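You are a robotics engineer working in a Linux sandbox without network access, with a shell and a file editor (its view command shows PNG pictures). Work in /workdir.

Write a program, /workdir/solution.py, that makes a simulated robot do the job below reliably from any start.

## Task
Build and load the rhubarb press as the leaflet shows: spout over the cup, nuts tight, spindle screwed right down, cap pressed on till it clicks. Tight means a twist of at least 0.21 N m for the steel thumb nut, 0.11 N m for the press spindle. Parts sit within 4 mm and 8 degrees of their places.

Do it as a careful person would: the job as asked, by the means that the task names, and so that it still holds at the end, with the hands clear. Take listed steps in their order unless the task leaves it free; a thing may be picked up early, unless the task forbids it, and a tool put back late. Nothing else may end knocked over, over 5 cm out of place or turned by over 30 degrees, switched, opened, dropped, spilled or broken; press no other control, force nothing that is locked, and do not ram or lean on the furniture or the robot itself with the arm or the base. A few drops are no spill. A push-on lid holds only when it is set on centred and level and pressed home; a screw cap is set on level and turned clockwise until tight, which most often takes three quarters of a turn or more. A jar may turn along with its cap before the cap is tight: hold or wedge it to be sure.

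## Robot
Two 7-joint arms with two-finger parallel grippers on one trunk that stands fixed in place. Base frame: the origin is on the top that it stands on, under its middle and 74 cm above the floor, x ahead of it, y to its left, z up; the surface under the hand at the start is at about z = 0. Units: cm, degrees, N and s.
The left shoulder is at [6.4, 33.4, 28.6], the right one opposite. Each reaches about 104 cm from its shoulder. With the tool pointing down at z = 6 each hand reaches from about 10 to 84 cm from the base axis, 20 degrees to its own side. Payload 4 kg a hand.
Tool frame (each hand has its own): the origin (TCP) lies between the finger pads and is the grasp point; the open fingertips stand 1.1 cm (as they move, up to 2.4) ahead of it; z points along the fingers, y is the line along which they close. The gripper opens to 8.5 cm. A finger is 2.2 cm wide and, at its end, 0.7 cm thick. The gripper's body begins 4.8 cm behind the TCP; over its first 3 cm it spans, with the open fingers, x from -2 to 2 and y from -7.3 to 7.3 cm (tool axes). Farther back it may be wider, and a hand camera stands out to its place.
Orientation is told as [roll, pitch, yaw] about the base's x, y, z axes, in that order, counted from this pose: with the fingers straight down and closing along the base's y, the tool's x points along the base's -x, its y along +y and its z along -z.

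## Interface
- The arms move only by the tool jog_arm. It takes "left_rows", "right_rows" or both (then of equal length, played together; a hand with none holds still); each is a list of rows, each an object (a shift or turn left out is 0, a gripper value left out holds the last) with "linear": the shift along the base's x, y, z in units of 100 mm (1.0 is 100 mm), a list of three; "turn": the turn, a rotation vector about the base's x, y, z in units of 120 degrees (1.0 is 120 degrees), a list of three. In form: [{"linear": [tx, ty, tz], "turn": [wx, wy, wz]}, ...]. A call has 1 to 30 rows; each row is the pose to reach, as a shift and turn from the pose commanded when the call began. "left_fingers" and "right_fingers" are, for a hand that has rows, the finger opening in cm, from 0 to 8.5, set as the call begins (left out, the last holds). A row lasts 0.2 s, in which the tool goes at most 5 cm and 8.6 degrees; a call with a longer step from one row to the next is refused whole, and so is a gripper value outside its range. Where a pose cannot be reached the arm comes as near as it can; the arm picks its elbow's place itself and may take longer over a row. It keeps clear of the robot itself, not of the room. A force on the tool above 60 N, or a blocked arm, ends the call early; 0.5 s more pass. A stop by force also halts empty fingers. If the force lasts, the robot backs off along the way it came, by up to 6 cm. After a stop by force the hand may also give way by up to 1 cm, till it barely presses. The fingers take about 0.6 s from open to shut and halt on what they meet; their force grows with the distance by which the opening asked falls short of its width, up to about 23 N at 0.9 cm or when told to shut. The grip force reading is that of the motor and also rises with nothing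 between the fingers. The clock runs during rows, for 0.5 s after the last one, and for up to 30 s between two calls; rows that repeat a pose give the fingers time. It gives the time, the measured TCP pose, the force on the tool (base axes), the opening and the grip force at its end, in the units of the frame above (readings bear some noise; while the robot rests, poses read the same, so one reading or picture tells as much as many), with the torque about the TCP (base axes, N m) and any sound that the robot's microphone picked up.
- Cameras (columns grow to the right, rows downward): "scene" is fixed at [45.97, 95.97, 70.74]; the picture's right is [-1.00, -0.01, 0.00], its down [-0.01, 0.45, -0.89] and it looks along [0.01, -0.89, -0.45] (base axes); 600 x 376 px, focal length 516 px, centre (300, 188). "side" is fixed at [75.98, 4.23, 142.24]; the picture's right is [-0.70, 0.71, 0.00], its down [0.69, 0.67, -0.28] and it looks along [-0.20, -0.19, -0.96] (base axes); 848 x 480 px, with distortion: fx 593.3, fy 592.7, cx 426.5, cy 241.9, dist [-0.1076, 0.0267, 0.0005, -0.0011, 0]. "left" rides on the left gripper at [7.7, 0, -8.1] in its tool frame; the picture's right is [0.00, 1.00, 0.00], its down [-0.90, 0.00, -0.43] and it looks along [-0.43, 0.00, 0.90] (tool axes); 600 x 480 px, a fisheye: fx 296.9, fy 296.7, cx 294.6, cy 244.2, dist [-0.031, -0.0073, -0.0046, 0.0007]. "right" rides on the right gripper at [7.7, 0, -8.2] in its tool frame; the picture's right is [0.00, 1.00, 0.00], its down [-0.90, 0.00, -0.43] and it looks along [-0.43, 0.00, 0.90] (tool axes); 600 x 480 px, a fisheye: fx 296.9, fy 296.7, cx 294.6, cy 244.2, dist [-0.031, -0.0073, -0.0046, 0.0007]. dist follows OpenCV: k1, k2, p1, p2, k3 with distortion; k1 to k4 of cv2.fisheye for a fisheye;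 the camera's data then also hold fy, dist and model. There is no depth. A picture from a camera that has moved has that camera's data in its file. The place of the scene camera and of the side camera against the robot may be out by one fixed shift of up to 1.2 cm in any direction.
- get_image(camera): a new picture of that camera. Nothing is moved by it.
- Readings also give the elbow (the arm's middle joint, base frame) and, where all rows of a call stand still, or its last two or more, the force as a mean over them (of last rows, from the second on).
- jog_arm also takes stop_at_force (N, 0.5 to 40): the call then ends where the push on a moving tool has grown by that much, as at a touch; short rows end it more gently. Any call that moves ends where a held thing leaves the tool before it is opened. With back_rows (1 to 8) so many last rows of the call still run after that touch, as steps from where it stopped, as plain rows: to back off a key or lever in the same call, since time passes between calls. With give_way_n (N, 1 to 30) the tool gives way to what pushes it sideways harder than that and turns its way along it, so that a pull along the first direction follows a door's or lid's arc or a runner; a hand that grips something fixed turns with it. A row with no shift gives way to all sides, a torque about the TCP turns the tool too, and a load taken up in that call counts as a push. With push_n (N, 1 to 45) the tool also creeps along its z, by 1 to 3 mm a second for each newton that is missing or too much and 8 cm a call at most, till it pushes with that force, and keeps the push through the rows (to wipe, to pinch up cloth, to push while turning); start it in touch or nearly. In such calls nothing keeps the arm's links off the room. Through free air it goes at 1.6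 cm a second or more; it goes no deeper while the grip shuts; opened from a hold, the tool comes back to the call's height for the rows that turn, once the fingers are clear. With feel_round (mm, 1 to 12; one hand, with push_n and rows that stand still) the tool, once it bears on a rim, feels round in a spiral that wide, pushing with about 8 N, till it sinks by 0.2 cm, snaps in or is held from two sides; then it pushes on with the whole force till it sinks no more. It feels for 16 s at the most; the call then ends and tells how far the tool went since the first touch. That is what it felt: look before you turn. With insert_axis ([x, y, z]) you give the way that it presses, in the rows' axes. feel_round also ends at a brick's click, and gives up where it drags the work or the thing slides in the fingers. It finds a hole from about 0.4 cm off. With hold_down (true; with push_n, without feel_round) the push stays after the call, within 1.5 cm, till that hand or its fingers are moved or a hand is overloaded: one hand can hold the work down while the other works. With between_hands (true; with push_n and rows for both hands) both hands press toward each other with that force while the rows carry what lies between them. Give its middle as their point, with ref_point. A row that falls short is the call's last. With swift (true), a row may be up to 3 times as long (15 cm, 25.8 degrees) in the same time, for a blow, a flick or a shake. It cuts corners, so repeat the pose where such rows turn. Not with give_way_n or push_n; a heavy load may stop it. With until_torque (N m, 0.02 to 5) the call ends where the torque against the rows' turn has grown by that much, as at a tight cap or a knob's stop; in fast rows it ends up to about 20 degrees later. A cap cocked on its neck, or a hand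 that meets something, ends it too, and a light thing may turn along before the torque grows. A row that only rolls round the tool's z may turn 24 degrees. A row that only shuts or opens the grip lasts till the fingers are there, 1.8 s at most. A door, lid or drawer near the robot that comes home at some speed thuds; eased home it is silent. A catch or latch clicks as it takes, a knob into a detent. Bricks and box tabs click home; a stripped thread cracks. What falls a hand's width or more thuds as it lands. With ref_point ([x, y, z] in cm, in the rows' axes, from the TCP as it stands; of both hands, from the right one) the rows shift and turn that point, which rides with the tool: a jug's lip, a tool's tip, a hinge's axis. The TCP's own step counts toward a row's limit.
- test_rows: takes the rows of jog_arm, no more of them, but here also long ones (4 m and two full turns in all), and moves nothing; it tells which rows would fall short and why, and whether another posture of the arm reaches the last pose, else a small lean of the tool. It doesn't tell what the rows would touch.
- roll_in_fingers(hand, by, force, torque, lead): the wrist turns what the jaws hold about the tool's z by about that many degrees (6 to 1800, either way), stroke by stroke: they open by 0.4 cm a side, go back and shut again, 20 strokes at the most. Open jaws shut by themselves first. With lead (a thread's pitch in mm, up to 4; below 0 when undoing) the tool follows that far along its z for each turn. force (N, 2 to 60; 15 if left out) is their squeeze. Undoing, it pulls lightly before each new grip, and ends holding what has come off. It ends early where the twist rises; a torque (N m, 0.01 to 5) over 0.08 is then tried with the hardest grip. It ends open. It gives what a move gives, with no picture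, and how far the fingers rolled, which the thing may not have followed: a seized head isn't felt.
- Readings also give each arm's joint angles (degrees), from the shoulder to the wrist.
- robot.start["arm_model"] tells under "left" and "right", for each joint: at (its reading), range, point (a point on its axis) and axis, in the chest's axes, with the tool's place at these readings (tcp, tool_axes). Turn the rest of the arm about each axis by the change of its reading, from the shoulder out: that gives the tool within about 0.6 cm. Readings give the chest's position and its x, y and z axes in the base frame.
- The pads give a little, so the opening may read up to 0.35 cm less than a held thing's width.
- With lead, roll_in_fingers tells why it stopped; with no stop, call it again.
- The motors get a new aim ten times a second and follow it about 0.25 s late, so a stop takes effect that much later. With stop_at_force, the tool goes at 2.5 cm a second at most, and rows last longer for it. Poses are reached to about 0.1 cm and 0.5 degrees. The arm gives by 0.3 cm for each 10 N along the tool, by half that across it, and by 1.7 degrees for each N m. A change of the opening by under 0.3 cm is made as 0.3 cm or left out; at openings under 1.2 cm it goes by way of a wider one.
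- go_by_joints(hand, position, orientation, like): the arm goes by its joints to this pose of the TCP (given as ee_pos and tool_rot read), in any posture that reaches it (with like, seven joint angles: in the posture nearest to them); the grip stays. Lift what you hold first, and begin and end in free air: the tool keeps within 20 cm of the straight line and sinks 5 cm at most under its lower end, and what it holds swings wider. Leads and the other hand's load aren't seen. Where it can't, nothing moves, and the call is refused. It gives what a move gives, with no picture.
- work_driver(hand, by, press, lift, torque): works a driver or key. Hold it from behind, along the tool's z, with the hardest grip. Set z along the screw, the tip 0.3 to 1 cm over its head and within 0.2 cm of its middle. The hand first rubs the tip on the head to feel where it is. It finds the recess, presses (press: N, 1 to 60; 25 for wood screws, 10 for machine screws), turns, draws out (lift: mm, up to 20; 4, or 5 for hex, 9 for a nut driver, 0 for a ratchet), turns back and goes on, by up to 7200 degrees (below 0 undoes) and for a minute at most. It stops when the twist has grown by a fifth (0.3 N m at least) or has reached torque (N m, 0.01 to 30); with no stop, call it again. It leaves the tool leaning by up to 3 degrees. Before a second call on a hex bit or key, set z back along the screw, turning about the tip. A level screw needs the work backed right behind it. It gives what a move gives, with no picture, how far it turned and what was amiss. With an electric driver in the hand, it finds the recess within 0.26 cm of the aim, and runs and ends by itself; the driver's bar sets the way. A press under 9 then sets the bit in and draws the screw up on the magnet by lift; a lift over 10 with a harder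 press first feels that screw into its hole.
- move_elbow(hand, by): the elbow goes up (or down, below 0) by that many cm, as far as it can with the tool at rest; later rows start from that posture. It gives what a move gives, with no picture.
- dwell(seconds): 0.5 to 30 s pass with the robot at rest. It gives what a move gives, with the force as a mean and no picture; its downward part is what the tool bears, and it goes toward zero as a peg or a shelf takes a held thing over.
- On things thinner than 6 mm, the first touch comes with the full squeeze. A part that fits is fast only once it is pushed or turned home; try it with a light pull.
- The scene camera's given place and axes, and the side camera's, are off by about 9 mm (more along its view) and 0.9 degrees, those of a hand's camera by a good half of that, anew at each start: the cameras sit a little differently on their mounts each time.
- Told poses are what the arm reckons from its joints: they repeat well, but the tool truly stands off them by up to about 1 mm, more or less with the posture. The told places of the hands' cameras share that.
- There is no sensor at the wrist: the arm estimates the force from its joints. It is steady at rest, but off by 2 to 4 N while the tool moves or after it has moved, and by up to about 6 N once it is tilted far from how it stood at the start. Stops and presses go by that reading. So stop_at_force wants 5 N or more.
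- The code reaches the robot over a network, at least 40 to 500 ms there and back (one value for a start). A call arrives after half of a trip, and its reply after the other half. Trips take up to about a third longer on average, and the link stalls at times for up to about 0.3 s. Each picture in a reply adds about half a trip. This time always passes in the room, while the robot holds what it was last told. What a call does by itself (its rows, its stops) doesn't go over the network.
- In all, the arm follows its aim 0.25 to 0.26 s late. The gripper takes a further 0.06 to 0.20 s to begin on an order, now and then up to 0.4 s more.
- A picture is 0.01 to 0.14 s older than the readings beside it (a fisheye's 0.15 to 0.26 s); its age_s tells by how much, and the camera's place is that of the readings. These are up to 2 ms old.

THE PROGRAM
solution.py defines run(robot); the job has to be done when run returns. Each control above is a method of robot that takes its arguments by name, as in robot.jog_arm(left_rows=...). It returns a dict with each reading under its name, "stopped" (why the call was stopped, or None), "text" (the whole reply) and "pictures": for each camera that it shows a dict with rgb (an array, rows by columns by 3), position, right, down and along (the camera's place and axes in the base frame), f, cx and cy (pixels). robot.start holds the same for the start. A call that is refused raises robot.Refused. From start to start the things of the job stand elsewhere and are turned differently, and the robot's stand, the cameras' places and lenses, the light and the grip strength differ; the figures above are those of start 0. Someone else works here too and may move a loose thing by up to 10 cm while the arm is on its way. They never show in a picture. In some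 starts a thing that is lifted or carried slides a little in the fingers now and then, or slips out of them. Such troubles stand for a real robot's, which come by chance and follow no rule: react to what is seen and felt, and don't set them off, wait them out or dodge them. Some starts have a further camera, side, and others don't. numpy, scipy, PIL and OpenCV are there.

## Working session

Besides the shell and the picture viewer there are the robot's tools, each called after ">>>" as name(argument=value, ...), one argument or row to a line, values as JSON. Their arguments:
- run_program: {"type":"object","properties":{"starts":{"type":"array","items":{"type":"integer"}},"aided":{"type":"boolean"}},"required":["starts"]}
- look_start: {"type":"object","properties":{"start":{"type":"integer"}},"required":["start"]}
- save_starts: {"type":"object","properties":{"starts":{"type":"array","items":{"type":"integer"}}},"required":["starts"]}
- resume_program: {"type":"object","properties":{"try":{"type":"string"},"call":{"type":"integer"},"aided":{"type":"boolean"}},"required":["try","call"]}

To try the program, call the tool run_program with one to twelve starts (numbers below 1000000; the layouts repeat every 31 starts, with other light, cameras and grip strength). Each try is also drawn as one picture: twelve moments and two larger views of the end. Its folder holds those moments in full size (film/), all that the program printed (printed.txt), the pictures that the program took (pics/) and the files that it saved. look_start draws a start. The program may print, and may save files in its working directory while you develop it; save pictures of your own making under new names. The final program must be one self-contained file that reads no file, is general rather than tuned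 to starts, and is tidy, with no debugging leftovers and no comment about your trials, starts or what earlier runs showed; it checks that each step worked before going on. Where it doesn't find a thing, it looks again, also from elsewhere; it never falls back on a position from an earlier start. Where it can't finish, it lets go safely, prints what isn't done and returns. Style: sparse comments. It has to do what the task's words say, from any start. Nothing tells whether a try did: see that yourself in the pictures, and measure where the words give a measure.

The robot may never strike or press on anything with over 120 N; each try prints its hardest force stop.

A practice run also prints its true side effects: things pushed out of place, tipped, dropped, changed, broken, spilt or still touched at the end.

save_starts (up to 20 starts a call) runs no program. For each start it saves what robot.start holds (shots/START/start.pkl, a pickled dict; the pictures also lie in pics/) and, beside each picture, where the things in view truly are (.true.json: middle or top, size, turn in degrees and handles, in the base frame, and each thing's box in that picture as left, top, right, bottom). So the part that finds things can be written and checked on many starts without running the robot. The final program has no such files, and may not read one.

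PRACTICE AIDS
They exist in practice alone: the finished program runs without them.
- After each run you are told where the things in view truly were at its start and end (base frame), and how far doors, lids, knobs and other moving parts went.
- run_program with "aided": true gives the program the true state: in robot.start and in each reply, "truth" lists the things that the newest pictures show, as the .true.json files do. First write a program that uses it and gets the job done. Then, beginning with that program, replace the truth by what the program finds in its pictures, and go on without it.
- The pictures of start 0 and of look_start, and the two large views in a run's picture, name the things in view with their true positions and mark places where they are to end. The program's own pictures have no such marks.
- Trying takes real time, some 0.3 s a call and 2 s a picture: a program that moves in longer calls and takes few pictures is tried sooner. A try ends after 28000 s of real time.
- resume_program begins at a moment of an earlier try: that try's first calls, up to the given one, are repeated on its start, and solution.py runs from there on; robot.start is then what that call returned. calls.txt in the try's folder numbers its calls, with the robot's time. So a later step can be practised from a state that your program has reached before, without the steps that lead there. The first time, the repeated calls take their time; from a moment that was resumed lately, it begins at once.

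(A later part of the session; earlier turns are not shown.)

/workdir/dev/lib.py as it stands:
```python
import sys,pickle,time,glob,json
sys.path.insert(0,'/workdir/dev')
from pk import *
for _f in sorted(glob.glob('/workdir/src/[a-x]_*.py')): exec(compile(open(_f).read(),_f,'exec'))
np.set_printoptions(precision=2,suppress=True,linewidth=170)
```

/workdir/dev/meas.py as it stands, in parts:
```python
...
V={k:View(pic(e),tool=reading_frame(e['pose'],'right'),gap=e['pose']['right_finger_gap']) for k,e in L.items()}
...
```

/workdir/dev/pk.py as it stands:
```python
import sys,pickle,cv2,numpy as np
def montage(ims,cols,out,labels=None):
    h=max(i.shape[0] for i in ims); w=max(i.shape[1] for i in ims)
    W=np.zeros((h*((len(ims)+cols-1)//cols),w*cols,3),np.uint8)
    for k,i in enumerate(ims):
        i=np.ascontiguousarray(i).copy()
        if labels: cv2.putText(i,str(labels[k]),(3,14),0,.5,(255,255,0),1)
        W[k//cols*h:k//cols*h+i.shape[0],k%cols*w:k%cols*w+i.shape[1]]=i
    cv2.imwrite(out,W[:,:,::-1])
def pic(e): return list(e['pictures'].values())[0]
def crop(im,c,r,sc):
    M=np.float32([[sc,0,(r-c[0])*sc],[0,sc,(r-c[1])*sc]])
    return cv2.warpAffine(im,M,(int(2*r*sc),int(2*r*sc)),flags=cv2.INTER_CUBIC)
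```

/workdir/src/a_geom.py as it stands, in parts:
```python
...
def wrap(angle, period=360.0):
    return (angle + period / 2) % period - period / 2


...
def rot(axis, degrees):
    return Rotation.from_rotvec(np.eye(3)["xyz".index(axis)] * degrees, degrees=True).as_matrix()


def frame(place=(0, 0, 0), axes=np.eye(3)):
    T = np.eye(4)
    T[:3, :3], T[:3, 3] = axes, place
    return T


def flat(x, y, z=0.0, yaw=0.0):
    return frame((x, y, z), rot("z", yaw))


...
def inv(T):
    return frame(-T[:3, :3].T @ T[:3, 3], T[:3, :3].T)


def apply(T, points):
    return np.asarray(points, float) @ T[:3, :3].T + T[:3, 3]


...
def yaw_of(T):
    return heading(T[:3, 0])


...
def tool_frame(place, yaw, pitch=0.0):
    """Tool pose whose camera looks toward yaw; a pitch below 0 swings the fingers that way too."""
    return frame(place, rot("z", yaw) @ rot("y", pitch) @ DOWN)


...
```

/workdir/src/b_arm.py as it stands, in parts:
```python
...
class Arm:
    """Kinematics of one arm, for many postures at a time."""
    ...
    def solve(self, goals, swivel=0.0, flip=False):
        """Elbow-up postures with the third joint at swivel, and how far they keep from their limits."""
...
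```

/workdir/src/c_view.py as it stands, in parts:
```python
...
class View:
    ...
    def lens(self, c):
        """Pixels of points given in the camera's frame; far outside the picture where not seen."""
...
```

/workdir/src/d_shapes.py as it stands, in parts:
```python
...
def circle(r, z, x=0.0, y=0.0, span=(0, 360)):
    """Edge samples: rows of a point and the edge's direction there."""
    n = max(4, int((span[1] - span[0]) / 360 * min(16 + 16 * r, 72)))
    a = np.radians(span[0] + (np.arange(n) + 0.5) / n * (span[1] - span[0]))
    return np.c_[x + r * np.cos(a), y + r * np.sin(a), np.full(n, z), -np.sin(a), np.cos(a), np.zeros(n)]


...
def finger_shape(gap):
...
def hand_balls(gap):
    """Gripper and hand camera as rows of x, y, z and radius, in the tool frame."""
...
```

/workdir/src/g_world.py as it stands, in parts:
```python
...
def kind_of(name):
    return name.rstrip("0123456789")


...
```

View /workdir/start0/pics/000_scene.png

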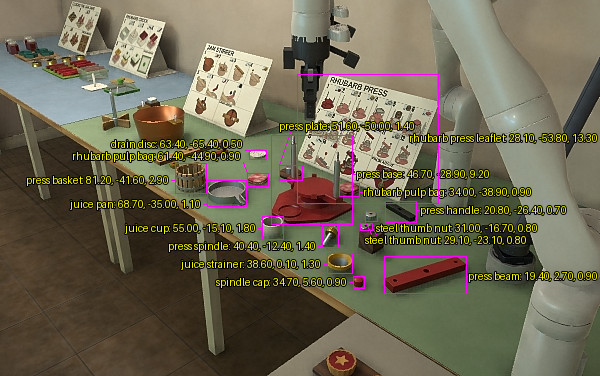

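View /workdir/start0/pics/000_side.png

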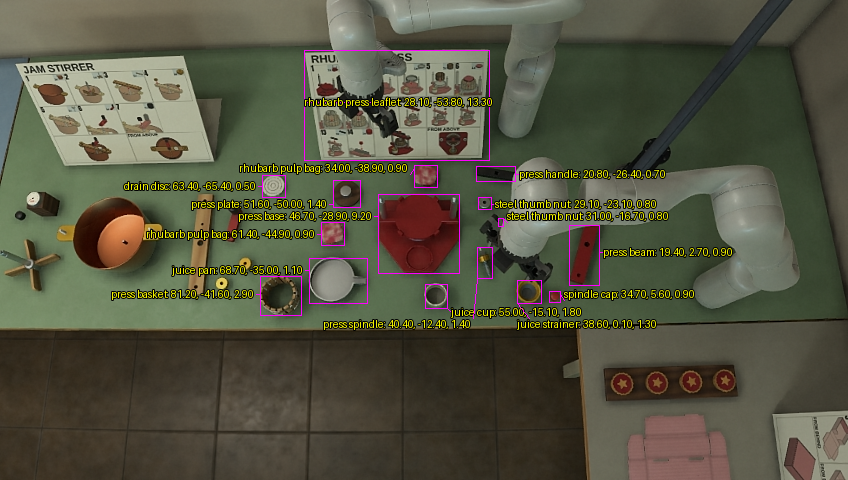

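View /workdir/start0/pics/000_right.png

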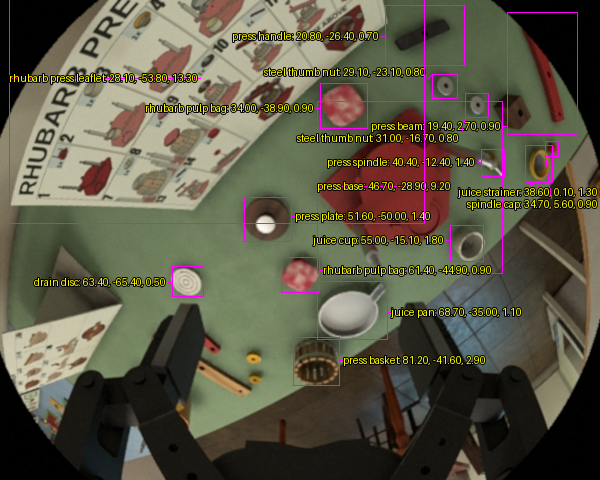

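```bash
cd /workdir; cat > /tmp/t.py <<'E'
exec(open('/workdir/dev/lib.py').read())
ims=[];lab=[]
for s in range(31):
    st=pickle.load(open(f'shots/{s}/start.pkl','rb'))
    print(s,list(st['pictures'].keys()),np.round(st['left_ee_pos']),np.round(st['right_ee_pos']),np.round(st['pictures']['scene']['position']), np.round(st['pictures']['side']['position']) if 'side' in st['pictures'] else '', st['chest position'])
    ims.append(cv2.resize(st['pictures']['scene']['rgb'],None,fx=.55,fy=.55,interpolation=cv2.INTER_AREA)); lab.append(s)
montage(ims[:30],6,'pics/m1.png',lab)
E
python3 /tmp/t.py
```

```text
0 ['scene', 'right', 'left', 'side'] [46. -5. 37.] [ 43. -45.  35.] [46. 96. 71.] [ 76.   4. 142.] [0.0, -0.01, 28.57]
1 ['scene', 'right', 'left', 'side'] [46. -5. 37.] [ 44. -50.  36.] [133. -82.  45.] [ 81. -14. 113.] [-0.0, 0.0, 28.57]
2 ['scene', 'right', 'left', 'side'] [46. -2. 37.] [ 42. -44.  28.] [153. -40.  44.] [ 98. -20. 108.] [0.01, 0.0, 28.59]
3 ['scene', 'right', 'left', 'side'] [46. -3. 37.] [ 42. -46.  28.] [44. 74. 40.] [ 85. -11. 114.] [-0.04, -0.06, 28.57]
4 ['scene', 'right', 'left', 'side'] [41. 63. 30.] [37.  5. 26.] [ 66. 134.  35.] [ 72.  34. 108.] [0.0, 0.01, 28.58]
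5 ['scene', 'right', 'left', 'side'] [46. -5. 36.] [ 46. -54.  27.] [20. 52. 36.] [ 63. -31. 112.] [0.02, 0.0, 28.59]
6 ['scene', 'right', 'left', 'side'] [54. -2. 28.] [ 41. -63.  31.] [31. 71. 36.] [ 75. -23. 109.] [0.01, 0.02, 28.58]
7 ['scene', 'right', 'left', 'side'] [54. -1. 29.] [ 40. -42.  34.] [132. -67.  57.] [ 68. -14. 114.] [-0.01, -0.01, 28.58]
8 ['scene', 'right', 'left', 'side'] [46. -1. 36.] [ 40. -48.  28.] [17. 61. 34.] [ 72. -26. 111.] [0.01, 0.01, 28.57]
9 ['scene', 'right', 'left', 'side'] [46. -4. 37.] [ 41. -47.  36.] [48. 60. 56.] [ 54. -20. 114.] [0.01, -0.02, 28.58]
10 ['scene', 'right', 'left', 'side'] [54. -2. 29.] [ 37. -51.  37.] [175. -63.  57.] [ 72. -15. 114.] [-0.0, 0.02, 28.57]
11 ['scene', 'right', 'left', 'side'] [45. -7. 37.] [ 45. -49.  29.] [ 62. 102.  47.] [ 79. -18. 109.] [0.01, 0.01, 28.59]
12 ['scene', 'right', 'left', 'side'] [46. -1. 37.] [  6. -80.  28.] [72. 40. 45.] [ 48. -60. 116.] [-0.0, 0.01, 28.59]
13 ['scene', 'right', 'left', 'side'] [46. -5. 37.] [ 42. -62.  29.] [142. -27.  48.] [ 73. -20. 107.] [0.0, 0.0, 28.56]
14 ['scene', 'right', 'left', 'side'] [47. 56. 30.] [38.  1. 26.] [ 84. 129.  41.] [ 49.  18. 110.] [-0.0, -0.01, 28.59]
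15 ['scene', 'right', 'left', 'side'] [45. -8. 33.] [  6. -68.  33.] [92. 14. 52.] [ 42. -71. 115.] [0.01, 0.02, 28.58]
16 ['scene', 'right', 'left', 'side'] [45. -8. 37.] [ 41. -63.  28.] [133. -72.  56.] [ 60.  -5. 111.] [-0.0, -0.0, 28.58]
17 ['scene', 'right', 'left', 'side'] [54. -1. 29.] [ 46. -47.  33.] [138. -61.  52.] [ 67. -19. 113.] [0.01, 0.02, 28.59]
18 ['scene', 'right', 'left', 'side'] [54. -9. 28.] [ 42. -47.  37.] [131. -68.  49.] [ 60. -18. 111.] [0.01, -0.01, 28.58]
19 ['scene', 'right', 'left', 'side'] [46. -3. 37.] [ 46. -61.  26.] [141. -54.  38.] [ 77. -14. 110.] [0.01, 0.0, 28.6]
20 ['scene', 'right', 'left', 'side'] [45. -8. 31.] [ 40. -48.  37.] [29. 53. 43.] [ 83. -30. 107.] [0.0, 0.01, 28.58]
21 ['scene', 'right', 'left', 'side'] [46. -4. 37.] [ 33. -48.  37.] [138. -52.  52.] [ 73. -25. 108.] [0.02, 0.01, 28.58]
22 ['scene', 'right', 'left', 'side'] [46. -4. 37.] [ 37. -51.  35.] [140. -50.  47.] [ 62. -16. 111.] [-0.03, -0.01, 28.59]
23 ['scene', 'right', 'left', 'side'] [46. -5. 37.] [  6. -68.  34.] [  95. -124.   48.] [ 69. -61. 145.] [-0.01, -0.01, 28.6]
24 ['scene', 'right', 'left', 'side'] [45. -7. 37.] [ 35. -52.  37.] [  72. -109.   55.] [ 57. -30. 109.] [0.01, 0.0, 28.61]
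25 ['scene', 'right', 'left', 'side'] [46. -1. 36.] [ 44. -60.  32.] [123. -66.  43.] [ 60. -12. 108.] [0.01, 0.01, 28.57]
26 ['scene', 'right', 'left', 'side'] [54. -2. 30.] [ 41. -55.  35.] [52. 62. 42.] [ 90. -24. 103.] [-0.0, 0.03, 28.59]
27 ['scene', 'right', 'left', 'side'] [54. -9. 28.] [ 45. -48.  37.] [179. -33.  66.] [ 81. -16. 111.] [0.0, 0.01, 28.58]
28 ['scene', 'right', 'left', 'side'] [54. -1. 29.] [ 41. -63.  28.] [33. 72. 34.] [ 85. -31. 110.] [-0.0, -0.01, 28.58]
29 ['scene', 'right', 'left', 'side'] [46. -3. 37.] [ 51. -56.  27.] [40. 53. 52.] [ 89. -12. 138.] [0.0, -0.0, 28.6]
30 ['scene', 'right', 'left', 'side'] [46. -3. 37.] [ 44. -42.  34.] [43. 67. 39.] [ 92. -19. 108.] [-0.04, -0.02, 28.58]
```

View /workdir/pics/m1.png

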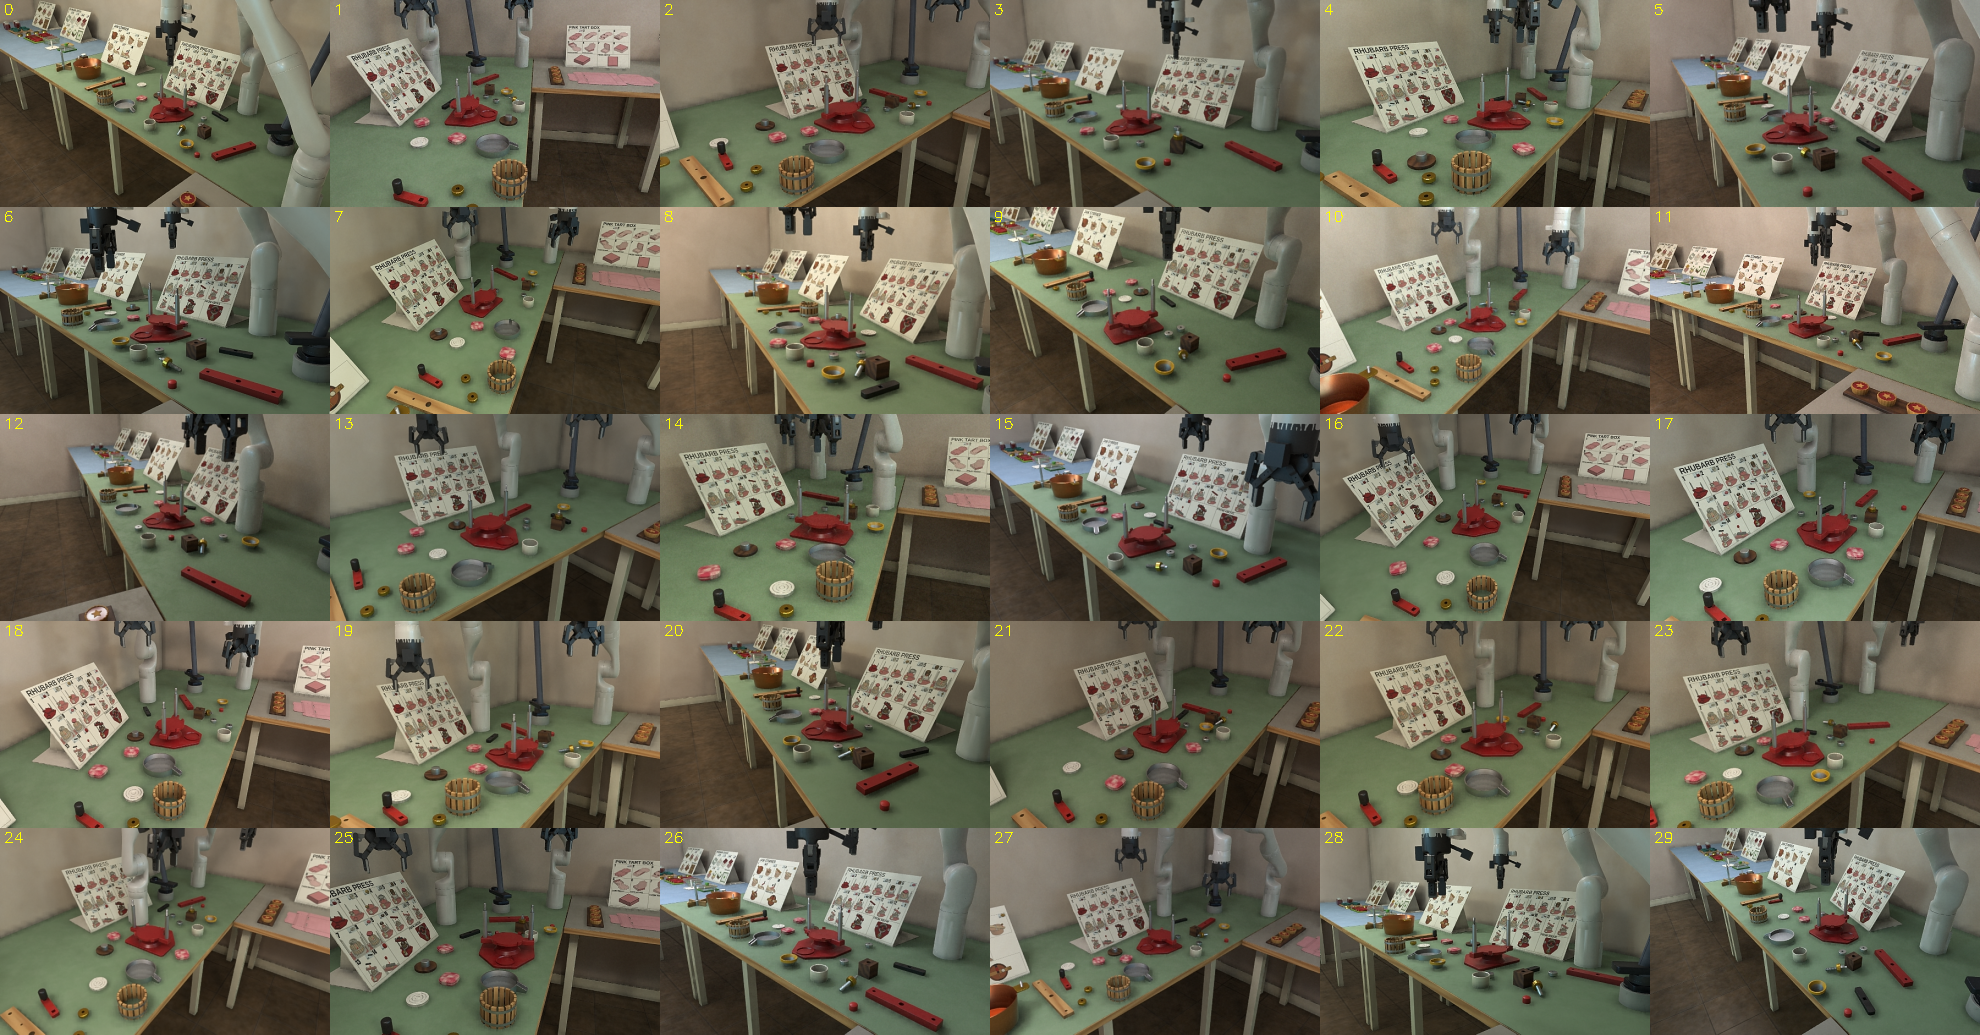

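```bash
cd /workdir; cat >> dev/lib.py <<'E'

KIND={'press base':'base','juice cup':'cup','juice strainer':'strainer','juice pan':'pan','press basket':'basket','rhubarb pulp bag':'bag','drain disc':'disc','press plate':'plate','press beam':'beam','press handle':'handle','steel thumb nut':'nut','press spindle':'spindle','spindle cap':'cap','rhubarb press leaflet':'leaflet'}
def true_poses(things):
    out={}
    for t in things:
        k=KIND.get(t['name'])
        if k is None: continue
        c=np.array(t['centre']); R=rot('z',t['yaw'])
        if k=='base': T=frame(c+R@[0,3.5,-9.2],R)
        elif k=='pan': T=frame(c+R@[0,1.35,-1.1],R)
        elif k=='leaflet': T=frame(c+R@[0,-9.65,-13.3],R)
        elif k=='spindle':
            T=frame(c,R); T=T@flat(0,0,-3.85) if t['tilt']<20 else T
        else: T=frame(c-[0,0,t['size'][2]/2],R)
        if k in('bag','nut'): k+='2' if k+'1' in out else '1'
        out[k]=T
    return out
def start_truth(s):
    th={}
    for f in sorted(glob.glob(f'/workdir/shots/{s%31}/pics/*.true.json')):
        for t in json.load(open(f))['things']: th[(t['name'],tuple(t['centre']))]=t
    return list(th.values())
E
cat > /tmp/t.py <<'E'
exec(open('/workdir/dev/lib.py').read())
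loc={}
for s in range(31):
    st=pickle.load(open(f'shots/{s}/start.pkl','rb')); P=true_poses(start_truth(s)); B=P['base']
    o=[]
    for side in('right','left'):
        a=Arm(st,side)
        for p in((-8.3,0,19.5),(8.3,0,19.5),(0,0,21),(0,-9.45,4)):
            w=apply(B,p); G=np.array([tool_frame(w,y) for y in range(0,360,15)])
            sl=np.max([a.solve(G,sw)[1] for sw in(0,30,-30)],0)
            o.append('%3.0f:%2d'%(np.hypot(*(w-a.shoulder)[:2]),(sl>.6).sum()))
    print(s,B[:2,3].round(),round(yaw_of(B)),' '.join(o),len(P),apply(inv(B),P['leaflet'][:3,3]).round(),round(wrap(yaw_of(P['leaflet'])-yaw_of(B))))
    for k,T in P.items(): loc.setdefault(kind_of(k),[]).append(apply(inv(B),T[:3,3]))
for k,v in loc.items(): v=np.array(v); print(k,v.min(0)[:2],v.max(0)[:2])
E
python3 /tmp/t.py
```

```text
0 [ 44. -31.] 135  44:24  33:23  38:24  46:24  83: 0  67:23  75: 0  73: 0 16 [-4. 18.  0.] 0
1 [ 52. -38.] 135  53:24  40:24  46:24  52:24  93: 0  76: 0  85: 0  83: 0 16 [ 7. 21.  0.] -1
2 [ 54. -38.] 137  55:24  41:24  48:24  54:24  94: 0  77: 0  85: 0  84: 0 16 [ 7. 14.  0.] -3
3 [ 59. -31.] 135  59:24  47:24  53:24  60:24  91: 0  75: 0  83: 0  83: 0 16 [ 6. 22.  0.] 8Traceback (most recent call last):
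  File "/tmp/t.py", line 12, in <module>
    print(s,B[:2,3].round(),round(yaw_of(B)),' '.join(o),len(P),apply(inv(B),P['leaflet'][:3,3]).round(),round(wrap(yaw_of(P['leaflet'])-yaw_of(B))))
                                                                             ~^^^^^^^^^^^
KeyError: 'leaflet'
```

```bash
cd /workdir; sed -i "s/,apply(inv(B),P\['leaflet'\]\[:3,3\]).round(),round(wrap(yaw_of(P\['leaflet'\])-yaw_of(B))))/,*((apply(inv(B),P['leaflet'][:3,3]).round(),round(wrap(yaw_of(P['leaflet'])-yaw_of(B)))) if 'leaflet' in P else ()))/" /tmp/t.py; python3 /tmp/t.py; python3 -c "
import json,glob
for s in (4,14):
  print(set(t['name'] for f in glob.glob(f'/workdir/shots/{s}/pics/*.true.json') for t in json.load(open(f))['things']))"
```

```text
0 [ 44. -31.] 135  44:24  33:23  38:24  46:24  83: 0  67:23  75: 0  73: 0 16 [-4. 18.  0.] 0
1 [ 52. -38.] 135  53:24  40:24  46:24  52:24  93: 0  76: 0  85: 0  83: 0 16 [ 7. 21.  0.] -1
2 [ 54. -38.] 137  55:24  41:24  48:24  54:24  94: 0  77: 0  85: 0  84: 0 16 [ 7. 14.  0.] -3
3 [ 59. -31.] 135  59:24  47:24  53:24  60:24  91: 0  75: 0  83: 0  83: 0 16 [ 6. 22.  0.] 8
4 [45. 45.] -135  95: 0  79: 0  87: 0  90: 0  48:24  34:24  41:24  37:24 15
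5 [ 52. -38.] 135  53:24  40:24  46:24  52:24  93: 0  76: 0  85: 0  83: 0 16 [ 0. 22.  0.] -8
6 [ 43. -31.] 134  43:24  32:23  37:24  44:24  82: 0  66:23  74: 0  72:24 16 [-9. 20.  0.] 5
7 [ 45. -35.] -55  34:24  45:24  39:24  32:24  70: 0  87: 0  79: 0  80: 0 15
8 [ 46. -31.] 137  46:24  35:24  40:24  47:24  84: 0  68:23  76: 0  74: 0 16 [-6. 24.  0.] -8
9 [ 57. -27.] 31  44:24  59:24  51:24  56:24  78: 0  81: 0  79: 0  88: 0 16 [-32.  -7.  -0.] 104
10 [ 52. -38.] 135  53:24  40:24  46:24  52:24  93: 0  76: 0  85: 0  83: 0 16 [-6. 23.  0.] 1
11 [ 48. -23.] 38  36:24  51:24  43:24  48:24  71: 0  71: 0  70: 0  80: 0 16 [-29. -17.   0.] 86
12 [ 30. -54.] 90  37:24  26:23  31:23  39:24  98: 0  82: 0  90: 0  93: 0 16 [-9. 20.  0.] -2
13 [ 52. -38.] 135  53:24  40:24  46:24  52:24  93: 0  76: 0  85: 0  83: 0 16 [ 2. 24.  0.] 3
14 [44. 49.] -48  93: 0  87: 0  90: 0  81: 0  39:24  44:24  41:24  32:24 16 [28. -6. -0.] -100
15 [ 36. -61.] -11  34:24  48:24  41:24  46:24  95: 0 103: 0  98: 0 107: 0 16 [-28.  -7.   0.] 108
16 [ 52. -37.] 138  53:24  39:24  46:24  52:24  92: 0  76: 0  84: 0  82: 0 16 [-4. 22.  0.] -1
17 [ 54. -34.] -46  43:24  55:24  48:24  42:24  75: 0  91: 0  83: 0  85: 0 16 [  9. -24.   0.] -178
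18 [ 49. -36.] 142  51:24  37:24  43:24  49:24  90: 0  74: 0  82: 0  79: 0 15
19 [ 48. -25.] -36  38:24  49:24  43:24  36:24  64:24  79: 0  71: 0  75: 0 16 [ -1. -30.  -0.] -178
20 [ 52. -38.] 135  53:24  40:24  46:24  52:24  93: 0  76: 0  85: 0  83: 0 15
21 [ 49. -39.] -36  36:24  51:24  43:24  40:24  77: 0  92: 0  84: 0  88: 0 16 [ -7. -16.  -0.] 171
22 [ 50. -38.] 136  51:24  38:24  44:24  50:24  91: 0  75: 0  83: 0  81: 0 16 [-0. 22.  0.] 6
23 [ 30. -62.] 94  45:24  32:23  38:24  44:24 106: 0  90: 0  98: 0 100: 0 16 [ 3. 21. -0.] -1
24 [ 23. -46.] -178  28:23  15:24  21:24  17: 0  82: 0  79: 0  80: 0  71:23 15
25 [ 48. -22.] 57  38:24  50:24  43:24  50:24  73: 0  67:23  70: 0  79: 0 16 [-33. -10.   0.] 82
26 [ 52. -38.] 135  53:24  40:24  46:24  52:24  93: 0  76: 0  85: 0  83: 0 16 [-3. 22.  0.] -4
27 [ 49. -34.] 42  37:24  49:24  43:24  50:24  82: 0  79: 0  80: 0  89: 0 15
28 [ 42. -31.] 44  30:24  43:24  36:24  43:24  76: 0  72: 0  73: 0  82: 0 16 [-21.  -5.   0.] 95
29 [ 47. -42.] -131  47:24  39:24  42:24  34:24  83: 0  89: 0  86: 0  77: 0 16 [18.  8.  0.] -107
30 [ 60. -31.] 133  60:24  49:24  54:24  62:24  92: 0  75: 0  84: 0  84: 0 16 [-0. 21.  0.] 1
base [-0. -0.] [0. 0.]
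cup [-24.85 -26.  ] [21.78 20.26]
strainer [-47.04 -31.8 ] [45.98 40.69]
pan [-23.   -26.16] [22.52 19.72]
basket [-39.2  -40.05] [36.73 32.47]
bag [-35.04 -42.79] [32.28 34.66]
disc [-42.08 -45.35] [41.42 33.66]
plate [-38.64 -38.9 ] [28.78 20.25]
beam [-39.61 -48.86] [47.02 35.95]
handle [-23.45 -38.32] [35.97 28.22]
nut [-19.62 -26.46] [24.1  23.96]
spindle [-31.79 -29.34] [31.31 29.93]
cap [-37.87 -47.09] [43.35 37.15]
leaflet [-32.56 -30.43] [27.53 24.06]
{'press basket', 'press handle', 'rhubarb pulp bag', 'press spindle', 'juice strainer', 'press base', 'drain disc', 'press beam', 'steel thumb nut', 'spindle cap', 'juice cup', 'spindle holder', 'juice pan', 'press plate'}
{'press basket', 'press handle', 'rhubarb pulp bag', 'press spindle', 'juice strainer', 'press base', 'drain disc', 'press beam', 'steel thumb nut', 'spindle cap', 'rhubarb press leaflet', 'juice cup', 'juice pan', 'press plate'}
```

```bash
cd /workdir; cat runs/008_start0/printed.txt; tail -5 runs/008_start0/calls.txt; python3 - <<'E'
import pickle
st=pickle.load(open('/workdir/shots/0/start.pkl','rb'))
print(st['text'][:1500]); print(st['arm_model']['right']); print({k:v for k,v in st['pictures']['right'].items() if k!='rgb'})
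E
```

```text
joints [ -20.    6.    0.   83.    0.   91. -100.] [ 2.3  0.1  2.8 -0.2 -0.4  0.3  0.5] dq 237.0 t 12.7 [-0.01 -0.04  0.02] None
joints [ 15.  29.   0.  77.  -0.  74. -45.] [ 0.1  0.1  0.1 -0.1 -0.1  0.  -0.1] dq 98.0 t 5.6 [ 0.    0.07 -0.03] None
0 [ 0.    0.07 -0.03] [ 0.05  0.09 -0.1 ] [-0.5, 0.1, 0.1] [-0.04, -0.06, -0.01] 18.3
x+.03 [ 0.01  0.05 -0.01] [ 0.05  0.09 -0.1 ] [-0.5, 0.1, 0.0] [-0.04, -0.06, -0.01] 19.1
x+.03 [ 0.01  0.05 -0.02] [ 0.05  0.09 -0.1 ] [-0.5, 0.1, 0.0] [-0.04, -0.06, -0.01] 19.9
x+.03 [ 0.12  0.02 -0.02] [ 0.05  0.09 -0.1 ] [-0.3, -0.4, 0.0] [0.06, -0.05, -0.06] 20.6
x+.03 [ 0.11  0.02 -0.02] [ 0.05  0.09 -0.1 ] [-0.4, -0.4, 0.0] [0.06, -0.07, -0.06] 21.4
x+.03 [ 0.11  0.02 -0.02] [ 0.05  0.09 -0.1 ] [-0.4, -0.4, 0.0] [0.07, -0.07, -0.06] 22.1
x+.03 [0.2  0.04 0.01] [ 0.05  0.09 -0.1 ] [-0.1, -0.8, -0.7] [0.09, 0.02, 0.0] 22.9
x+.03 [0.19 0.04 0.  ] [ 0.05  0.09 -0.1 ] [-0.1, -0.7, -0.6] [0.08, 0.01, 0.0] 23.7
x+.03 [0.19 0.04 0.  ] [ 0.05  0.09 -0.1 ] [-0.1, -0.8, -0.6] [0.1, 0.03, 0.0] 24.5
rz+.2 [0.19 0.03 0.  ] [0.05 0.09 0.4 ] [-0.5, -1.0, -0.3] [0.14, -0.03, 0.0] 25.2
rz+.2 [0.19 0.04 0.  ] [0.05 0.09 0.4 ] [-0.5, -1.0, -0.3] [0.14, -0.03, -0.01] 26.0
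rz+.2 [0.19 0.04 0.  ] [0.05 0.09 0.4 ] [-0.5, -0.9, -0.2] [0.13, -0.02, -0.01] 26.8
rz+.2 [0.19 0.03 0.  ] [0.05 0.09 0.9 ] [-0.5, -0.5, -0.5] [0.06, -0.05, 0.04] 27.5
rz+.2 [0.19 0.04 0.  ] [0.05 0.09 0.9 ] [-0.5, -0.5, -0.5] [0.05, -0.04, 0.03] 28.3
hop y+.03 [0.22 0.05 0.01] [0.05 0.09 0.9 ] [-0.3, 0.8, 0.1] [-0.12, -0.1, 0.0] 29.2
hop y+.03 [0.22 0.05 0.  ] [0.05 0.09 0.9 ] [-0.5, 0.1, 0.5] [0.01, -0.02, -0.03] 30.2
hop y+.03 [0.23 0.06 0.03] [0.05 0.09 0.9 ] [-0.1, -0.1, -0.3] [0.06, 0.05, -0.07] 31.1
hop y+.03 [0.26 0.16 0.01] [0.05 0.09 0.9 ] [0.3, 0.1, -0.4] [0.08, 0.15, -0.01] 32.1
hop y+.03 [0.25 0.16 0.02] [0.05 0.09 0.9 ] [-0.6, 0.2, 0.3] [-0.04, 0.0, 0.12] 33.2
hop y+.03 [ 0.26  0.17 -0.01] [0.05 0.09 0.9 ] [-0.2, 0.2, 0.3] [-0.13, 0.06, 0.06] 34.1
down 1 [ 0.26  0.18 -1.01] [0.05 0.09 0.9 ] [0.5, 0.9, 0.5] [-0.21, 0.14, 0.05] 36.7
down 1 [ 0.21  0.19 -2.03] [0.05 0.09 0.9 ] [-0.4, 0.3, -0.3] [-0.1, 0.01, 0.09] 39.5
down 1 [ 0.25  0.21 -2.98] [0.05 0.09 0.9 ] [-0.7, -0.1, 0.6] [-0.05, 0.03, 0.07] 42.2
down 1 [ 0.22  0.21 -4.01] [0.05 0.09 0.9 ] [-0.1, 1.2, 1.1] [-0.21, 0.02, 0.08] 44.7
down 1 saf [ 0.23  0.2  -5.  ] [0.05 0.09 0.9 ] [0.0, 0.7, 0.8] [-0.14, 0.1, 0.14] 45.7
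down 1 saf [ 0.22  0.2  -6.01] [0.05 0.09 0.9 ] [-0.6, 0.6, 0.9] [-0.09, -0.02, 0.04] 46.6
up 2 [ 0.25  0.22 -3.97] [ 0.09 -0.05  0.9 ] [0.5, 0.0, -0.6] [-0.02, 0.13, 0.07] 47.4
up 2 [ 0.21  0.18 -2.  ] [ 0.09 -0.05  0.9 ] [0.7, -0.1, -0.2] [0.09, 0.08, -0.11] 48.2
up 2 [0.2  0.14 0.03] [ 0.09 -0.05  0.9 ] [0.1, -0.4, -0.6] [0.08, 0.05, -0.01] 48.9
dwell [ 0.2   0.14 -0.02] [0.05 0.09 0.9 ] [0.1, -0.3, -0.5] [0.06, 0.05, -0.01] 50.0
dict_keys(['stopped', 'text', 'clock', 'left_ee_pos', 'left_tool_rot', 'left_contact_force', 'left_mean force', 'left_torque', 'left_finger_gap', 'left_grasp_force', 'left_joint angles', 'left_elbow', 'right_ee_pos', 'right_tool_rot', 'right_contact_force', 'right_mean force', 'right_torque', 'right_finger_gap', 'right_grasp_force', 'right_joint angles', 'right_elbow', 'chest position', 'chest axes', 'truth', 'pictures'])
joints [ 15.  28.   0.  73.  -0.  79. -45.] [ 0.2  0.1  0.4 -0.1 -0.3  0.1  0.3] dq 5.0 t 1.0 [-0.01  0.    0.03] None
joints [ 15.  29.   0.  77.  -0.  74. -45.] [ 0.2  0.2  0.4 -0.3 -0.3  0.2  0.3] dq 5.0 t 1.0 [ 0.05  0.   -0.04] None
gbj [ 0.05  0.   -0.04] [0.01 0.22 0.  ] [-0.3, 0.7, 0.7] [-0.13, -0.03, 0.06] 52.0
joints [ 15.  28.   0.  73.  -0.  79. -45.] [ 0.3  0.1  0.5 -0.1 -0.3  0.1  0.3] dq 5.0 t 1.0 [0.02 0.01 0.02] None
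joints [ 15.  29.   0.  77.  -0.  74. -45.] [ 0.3  0.2  0.5 -0.3 -0.3  0.2  0.3] dq 5.0 t 1.0 [ 0.04  0.02 -0.01] None
gbj [ 0.04  0.02 -0.01] [0.01 0.22 0.  ] [-0.2, 0.5, -0.1] [0.06, 0.12, 0.13] 54.0
joints [ 15.  28.   0.  73.  -0.  79. -45.] [ 0.3  0.1  0.6 -0.1 -0.4  0.1  0.3] dq 5.0 t 1.0 [0.01 0.   0.01] None
joints [ 15.  29.   0.  77.  -0.  74. -45.] [ 0.3  0.1  0.6 -0.2 -0.4  0.2  0.3] dq 5.0 t 1.0 [-0.03  0.02 -0.03] None
gbj [-0.03  0.02 -0.03] [0.01 0.22 0.  ] [-0.9, 1.4, 0.1] [-0.15, -0.07, 0.07] 56.0
33 52.0 s go_by_joints
34 53.0 s go_by_joints
35 54.0 s go_by_joints
36 55.0 s go_by_joints
37 56.0 s go_by_joints
clock: 0.0
left_ee_pos: [45.72, -5.06, 36.88]
left_tool_rot: [0.0, 0.0, 0.1]
left_contact_force: [0.0, 0.0, 0.0]
left_torque: [0.0, 0.0, 0.0]
left_finger_gap: 8.51
left_grasp_force: 0.0
left_joint angles: [44.2, 34.6, 1.2, 46.9, -0.6, 98.5, 136.7]
left_elbow: [23.49, 16.71, 63.18]
right_ee_pos: [43.25, -45.39, 35.22]
right_tool_rot: [0.0, -0.1, 0.1]
right_contact_force: [0.0, 0.0, 0.0]
right_torque: [0.0, 0.0, 0.0]
right_finger_gap: 8.51
right_grasp_force: 0.1
right_joint angles: [31.1, 17.5, 68.1, 87.4, -16.3, 85.9, -142.8]
right_elbow: [17.81, -26.99, 68.51]
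chest position: [0.0, -0.01, 28.57]
chest axes: [[1.0, 0.0004, 0.0], [-0.0004, 1.0, 0.0], [0.0, 0.0, 1.0]]
{'at': [31.13, 17.51, 68.09, 87.42, -16.28, 85.93, -142.79], 'range': [[-175.0, 175.0], [-126.0, 126.0], [-175.0, 175.0], [2.0, 145.0], [-175.0, 175.0], [-117.0, 117.0], [-175.0, 175.0]], 'point': [[6.0, -33.0, -12.83], [6.28, -33.46, 0.0], [12.03, -30.73, 20.07], [17.81, -26.96, 39.95], [34.74, -39.03, 38.33], [43.17, -45.4, 37.59], [43.21, -45.4, 20.85]], 'axis': [[0.0, 0.0, 1.0], [-0.517, 0.856, 0.0], [-0.2576, -0.1556, -0.9536], [0.5645, 0.7768, -0.2792], [-0.795, 0.6026, 0.0693], [0.6041, 0.7969, 0.0005], [-0.0016, 0.0006, 1.0]], 'slides': [False, False, False, False, False, False, False], 'tcp': [43.23, -45.41, 6.64], 'tool_axes': [[-1.0, -0.0008, -0.0016], [-0.0008, 1.0, -0.0006], [0.0016, -0.0006, -1.0]]}
{'position': array([ 35.56, -45.41,  43.39]), 'right': array([-4.e-04,  1.e+00,  0.e+00]), 'down': array([9.020e-01, 4.000e-04, 4.316e-01]), 'along': array([ 4.316e-01,  1.000e-04, -9.020e-01]), 'f': 296.9, 'cx': 294.6, 'cy': 244.2, 'fy': 296.7, 'dist': array([-0.031 , -0.0073, -0.0046,  0.0007]), 'model': 'fisheye', 'age_s': 0.202}
```

```bash
cd /workdir; cat > /tmp/t.py <<'E'
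exec(open('/workdir/dev/meas.py').read())
print({k:v.gap for k,v in V.items()})
ks=[]
for k,v in V.items():
    if not any(abs(v.gap-V[j].gap)<.8 for j in ks): ks.append(k)
ims=[]
for k in ks[:6]:
    v=V[k]; im=(255*(v.rgb/255)**.55).astype(np.uint8).copy()
    B=hand_balls(v.gap); c=apply(inv(v.pose)@v.tool,B[:,:3]); px=v.lens(c); d=np.linalg.norm(c,axis=1)
    for p,r,dd in zip(px,B[:,3],d):
        if p[0]>-1e3 and dd>r*1.1: cv2.circle(im,tuple(int(x) for x in p),int(297*np.arcsin(r/dd)),(255,255,0),1)
    e=finger_shape(v.gap).edges
    for p in v.lens(apply(inv(v.pose)@v.tool,e[:,:3])): cv2.circle(im,tuple(int(round(x)) for x in p),1,(255,0,0),-1)
    ims.append(im)
montage(ims,3,'pics/m1.png',[V[k].gap for k in ks])
E
python3 /tmp/t.py
```

```text
{'grip0_8.5': 8.51, 'own0_8.5': 8.51, 'grip-90_8.5': 8.51, 'own-90_8.5': 8.51, 'grip-90_6.5': 6.53, 'own-90_6.5': 6.53, 'grip-90_5.4': 5.41, 'own-90_5.4': 5.41, 'grip-90_3': 3.0, 'own-90_3': 3.0, 'grip-90_1.5': 1.52, 'own-90_1.5': 1.52, 'grip-90_0': 0.0, 'own-90_0': 0.0, 'strainer_45_0': 8.51, 'strainer_45_25': 8.51, 'cap_45_0': 8.51, 'cap_45_25': 8.51, 'spindle_45_0': 8.51, 'spindle_45_25': 8.51, 'spindle_9_0': 8.51, 'spindle_9_25': 8.51, 'cup_0_0': 8.51, 'cup_0_25': 8.51, 'beam_70_0': 8.51, 'beam_70_25': 8.51, 'nut_60_0': 8.51, 'nut_60_25': 8.51, 'handle_35_0': 8.51, 'handle_35_25': 8.51, 'plate_-45_0': 8.51, 'plate_-45_25': 8.51, 'bag_-45_0': 8.51, 'pan_0_0': 8.51, 'basket_-10_-10': 8.51, 'basket_-10_-30': 8.51, 'base_0_0': 8.51, 'base_45_10': 8.51, 'base_-45_0': 8.51, 'grip_8.5': 8.51, 'grip_6.5': 6.53, 'grip_5.4': 5.41, 'grip_3': 3.0, 'grip_1.5': 1.52, 'grip_0': 0.0, 'own_0': 0.0, 'own_1.5': 1.49, 'own_3': 3.0, 'own_5.4': 5.41, 'own_6.5': 6.53, 'own_8.5': 8.51, 'base_45_0': 8.48, 'base_90_0': 8.51, 'base_135_0': 8.48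, 'base_180_0': 8.48, 'base_225_0': 8.48, 'base_270_0': 8.48, 'base_315_0': 8.51, 'base_315_25': 8.51, 'base_225_25': 8.51, 'base_135_25': 8.48, 'base_45_25': 8.48, 'base_135_-20': 8.51, 'base_225_-20': 8.51, 'base_315_-20': 8.51, 'post_225_-30': 8.51, 'post_225_25': 8.48, 'post_315_-30': 8.48, 'ring_225_-15': 8.51, 'disc_315_-30': 8.51, 'holder_135_25': 8.51, 'holder_200_-10': 8.48, 'spindle_189_-35': 8.51, 'spindle_189_25': 8.48, 'pan_270_-30': 8.51, 'pan_270_20': 8.51, 'plate_240_-20': 8.51}
```

View /workdir/pics/m1.png

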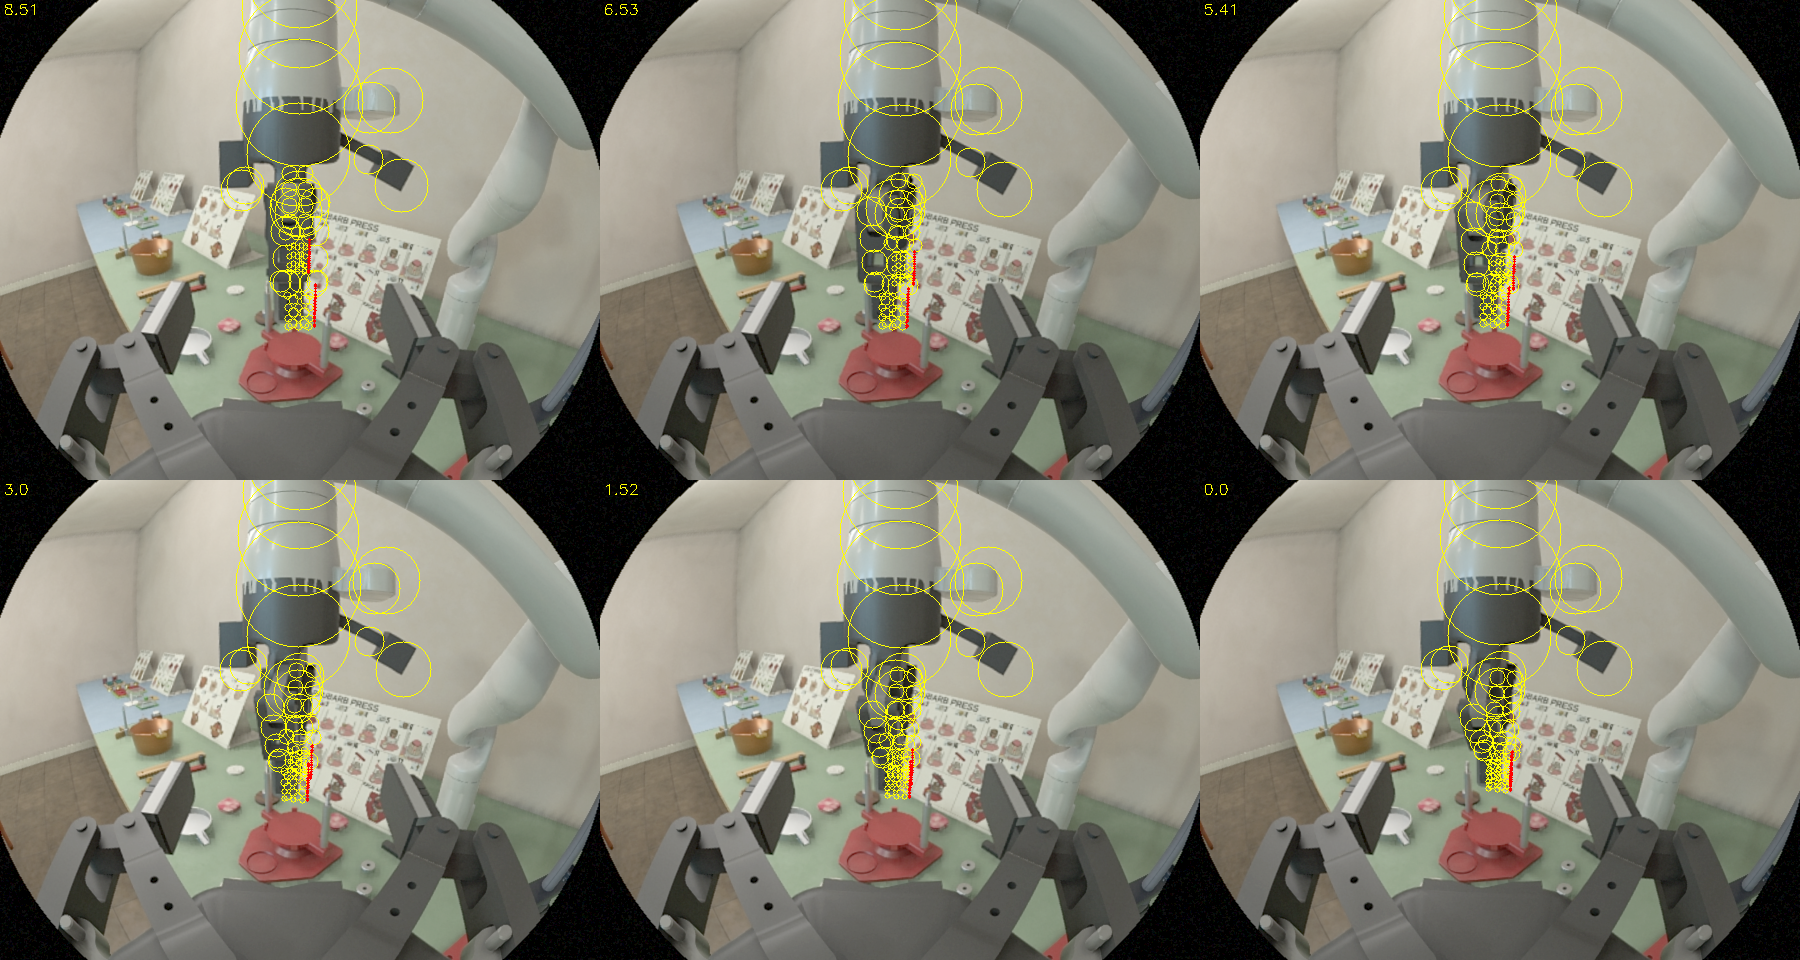

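```bash
cd /workdir; sed -i 's/^for k,v in V.items():$/for k,v in [(k,v) for k,v in V.items() if k.startswith("own_")]:/; s/^print({k.*$//' /tmp/t.py; python3 /tmp/t.py
```

```text
(no output)
```

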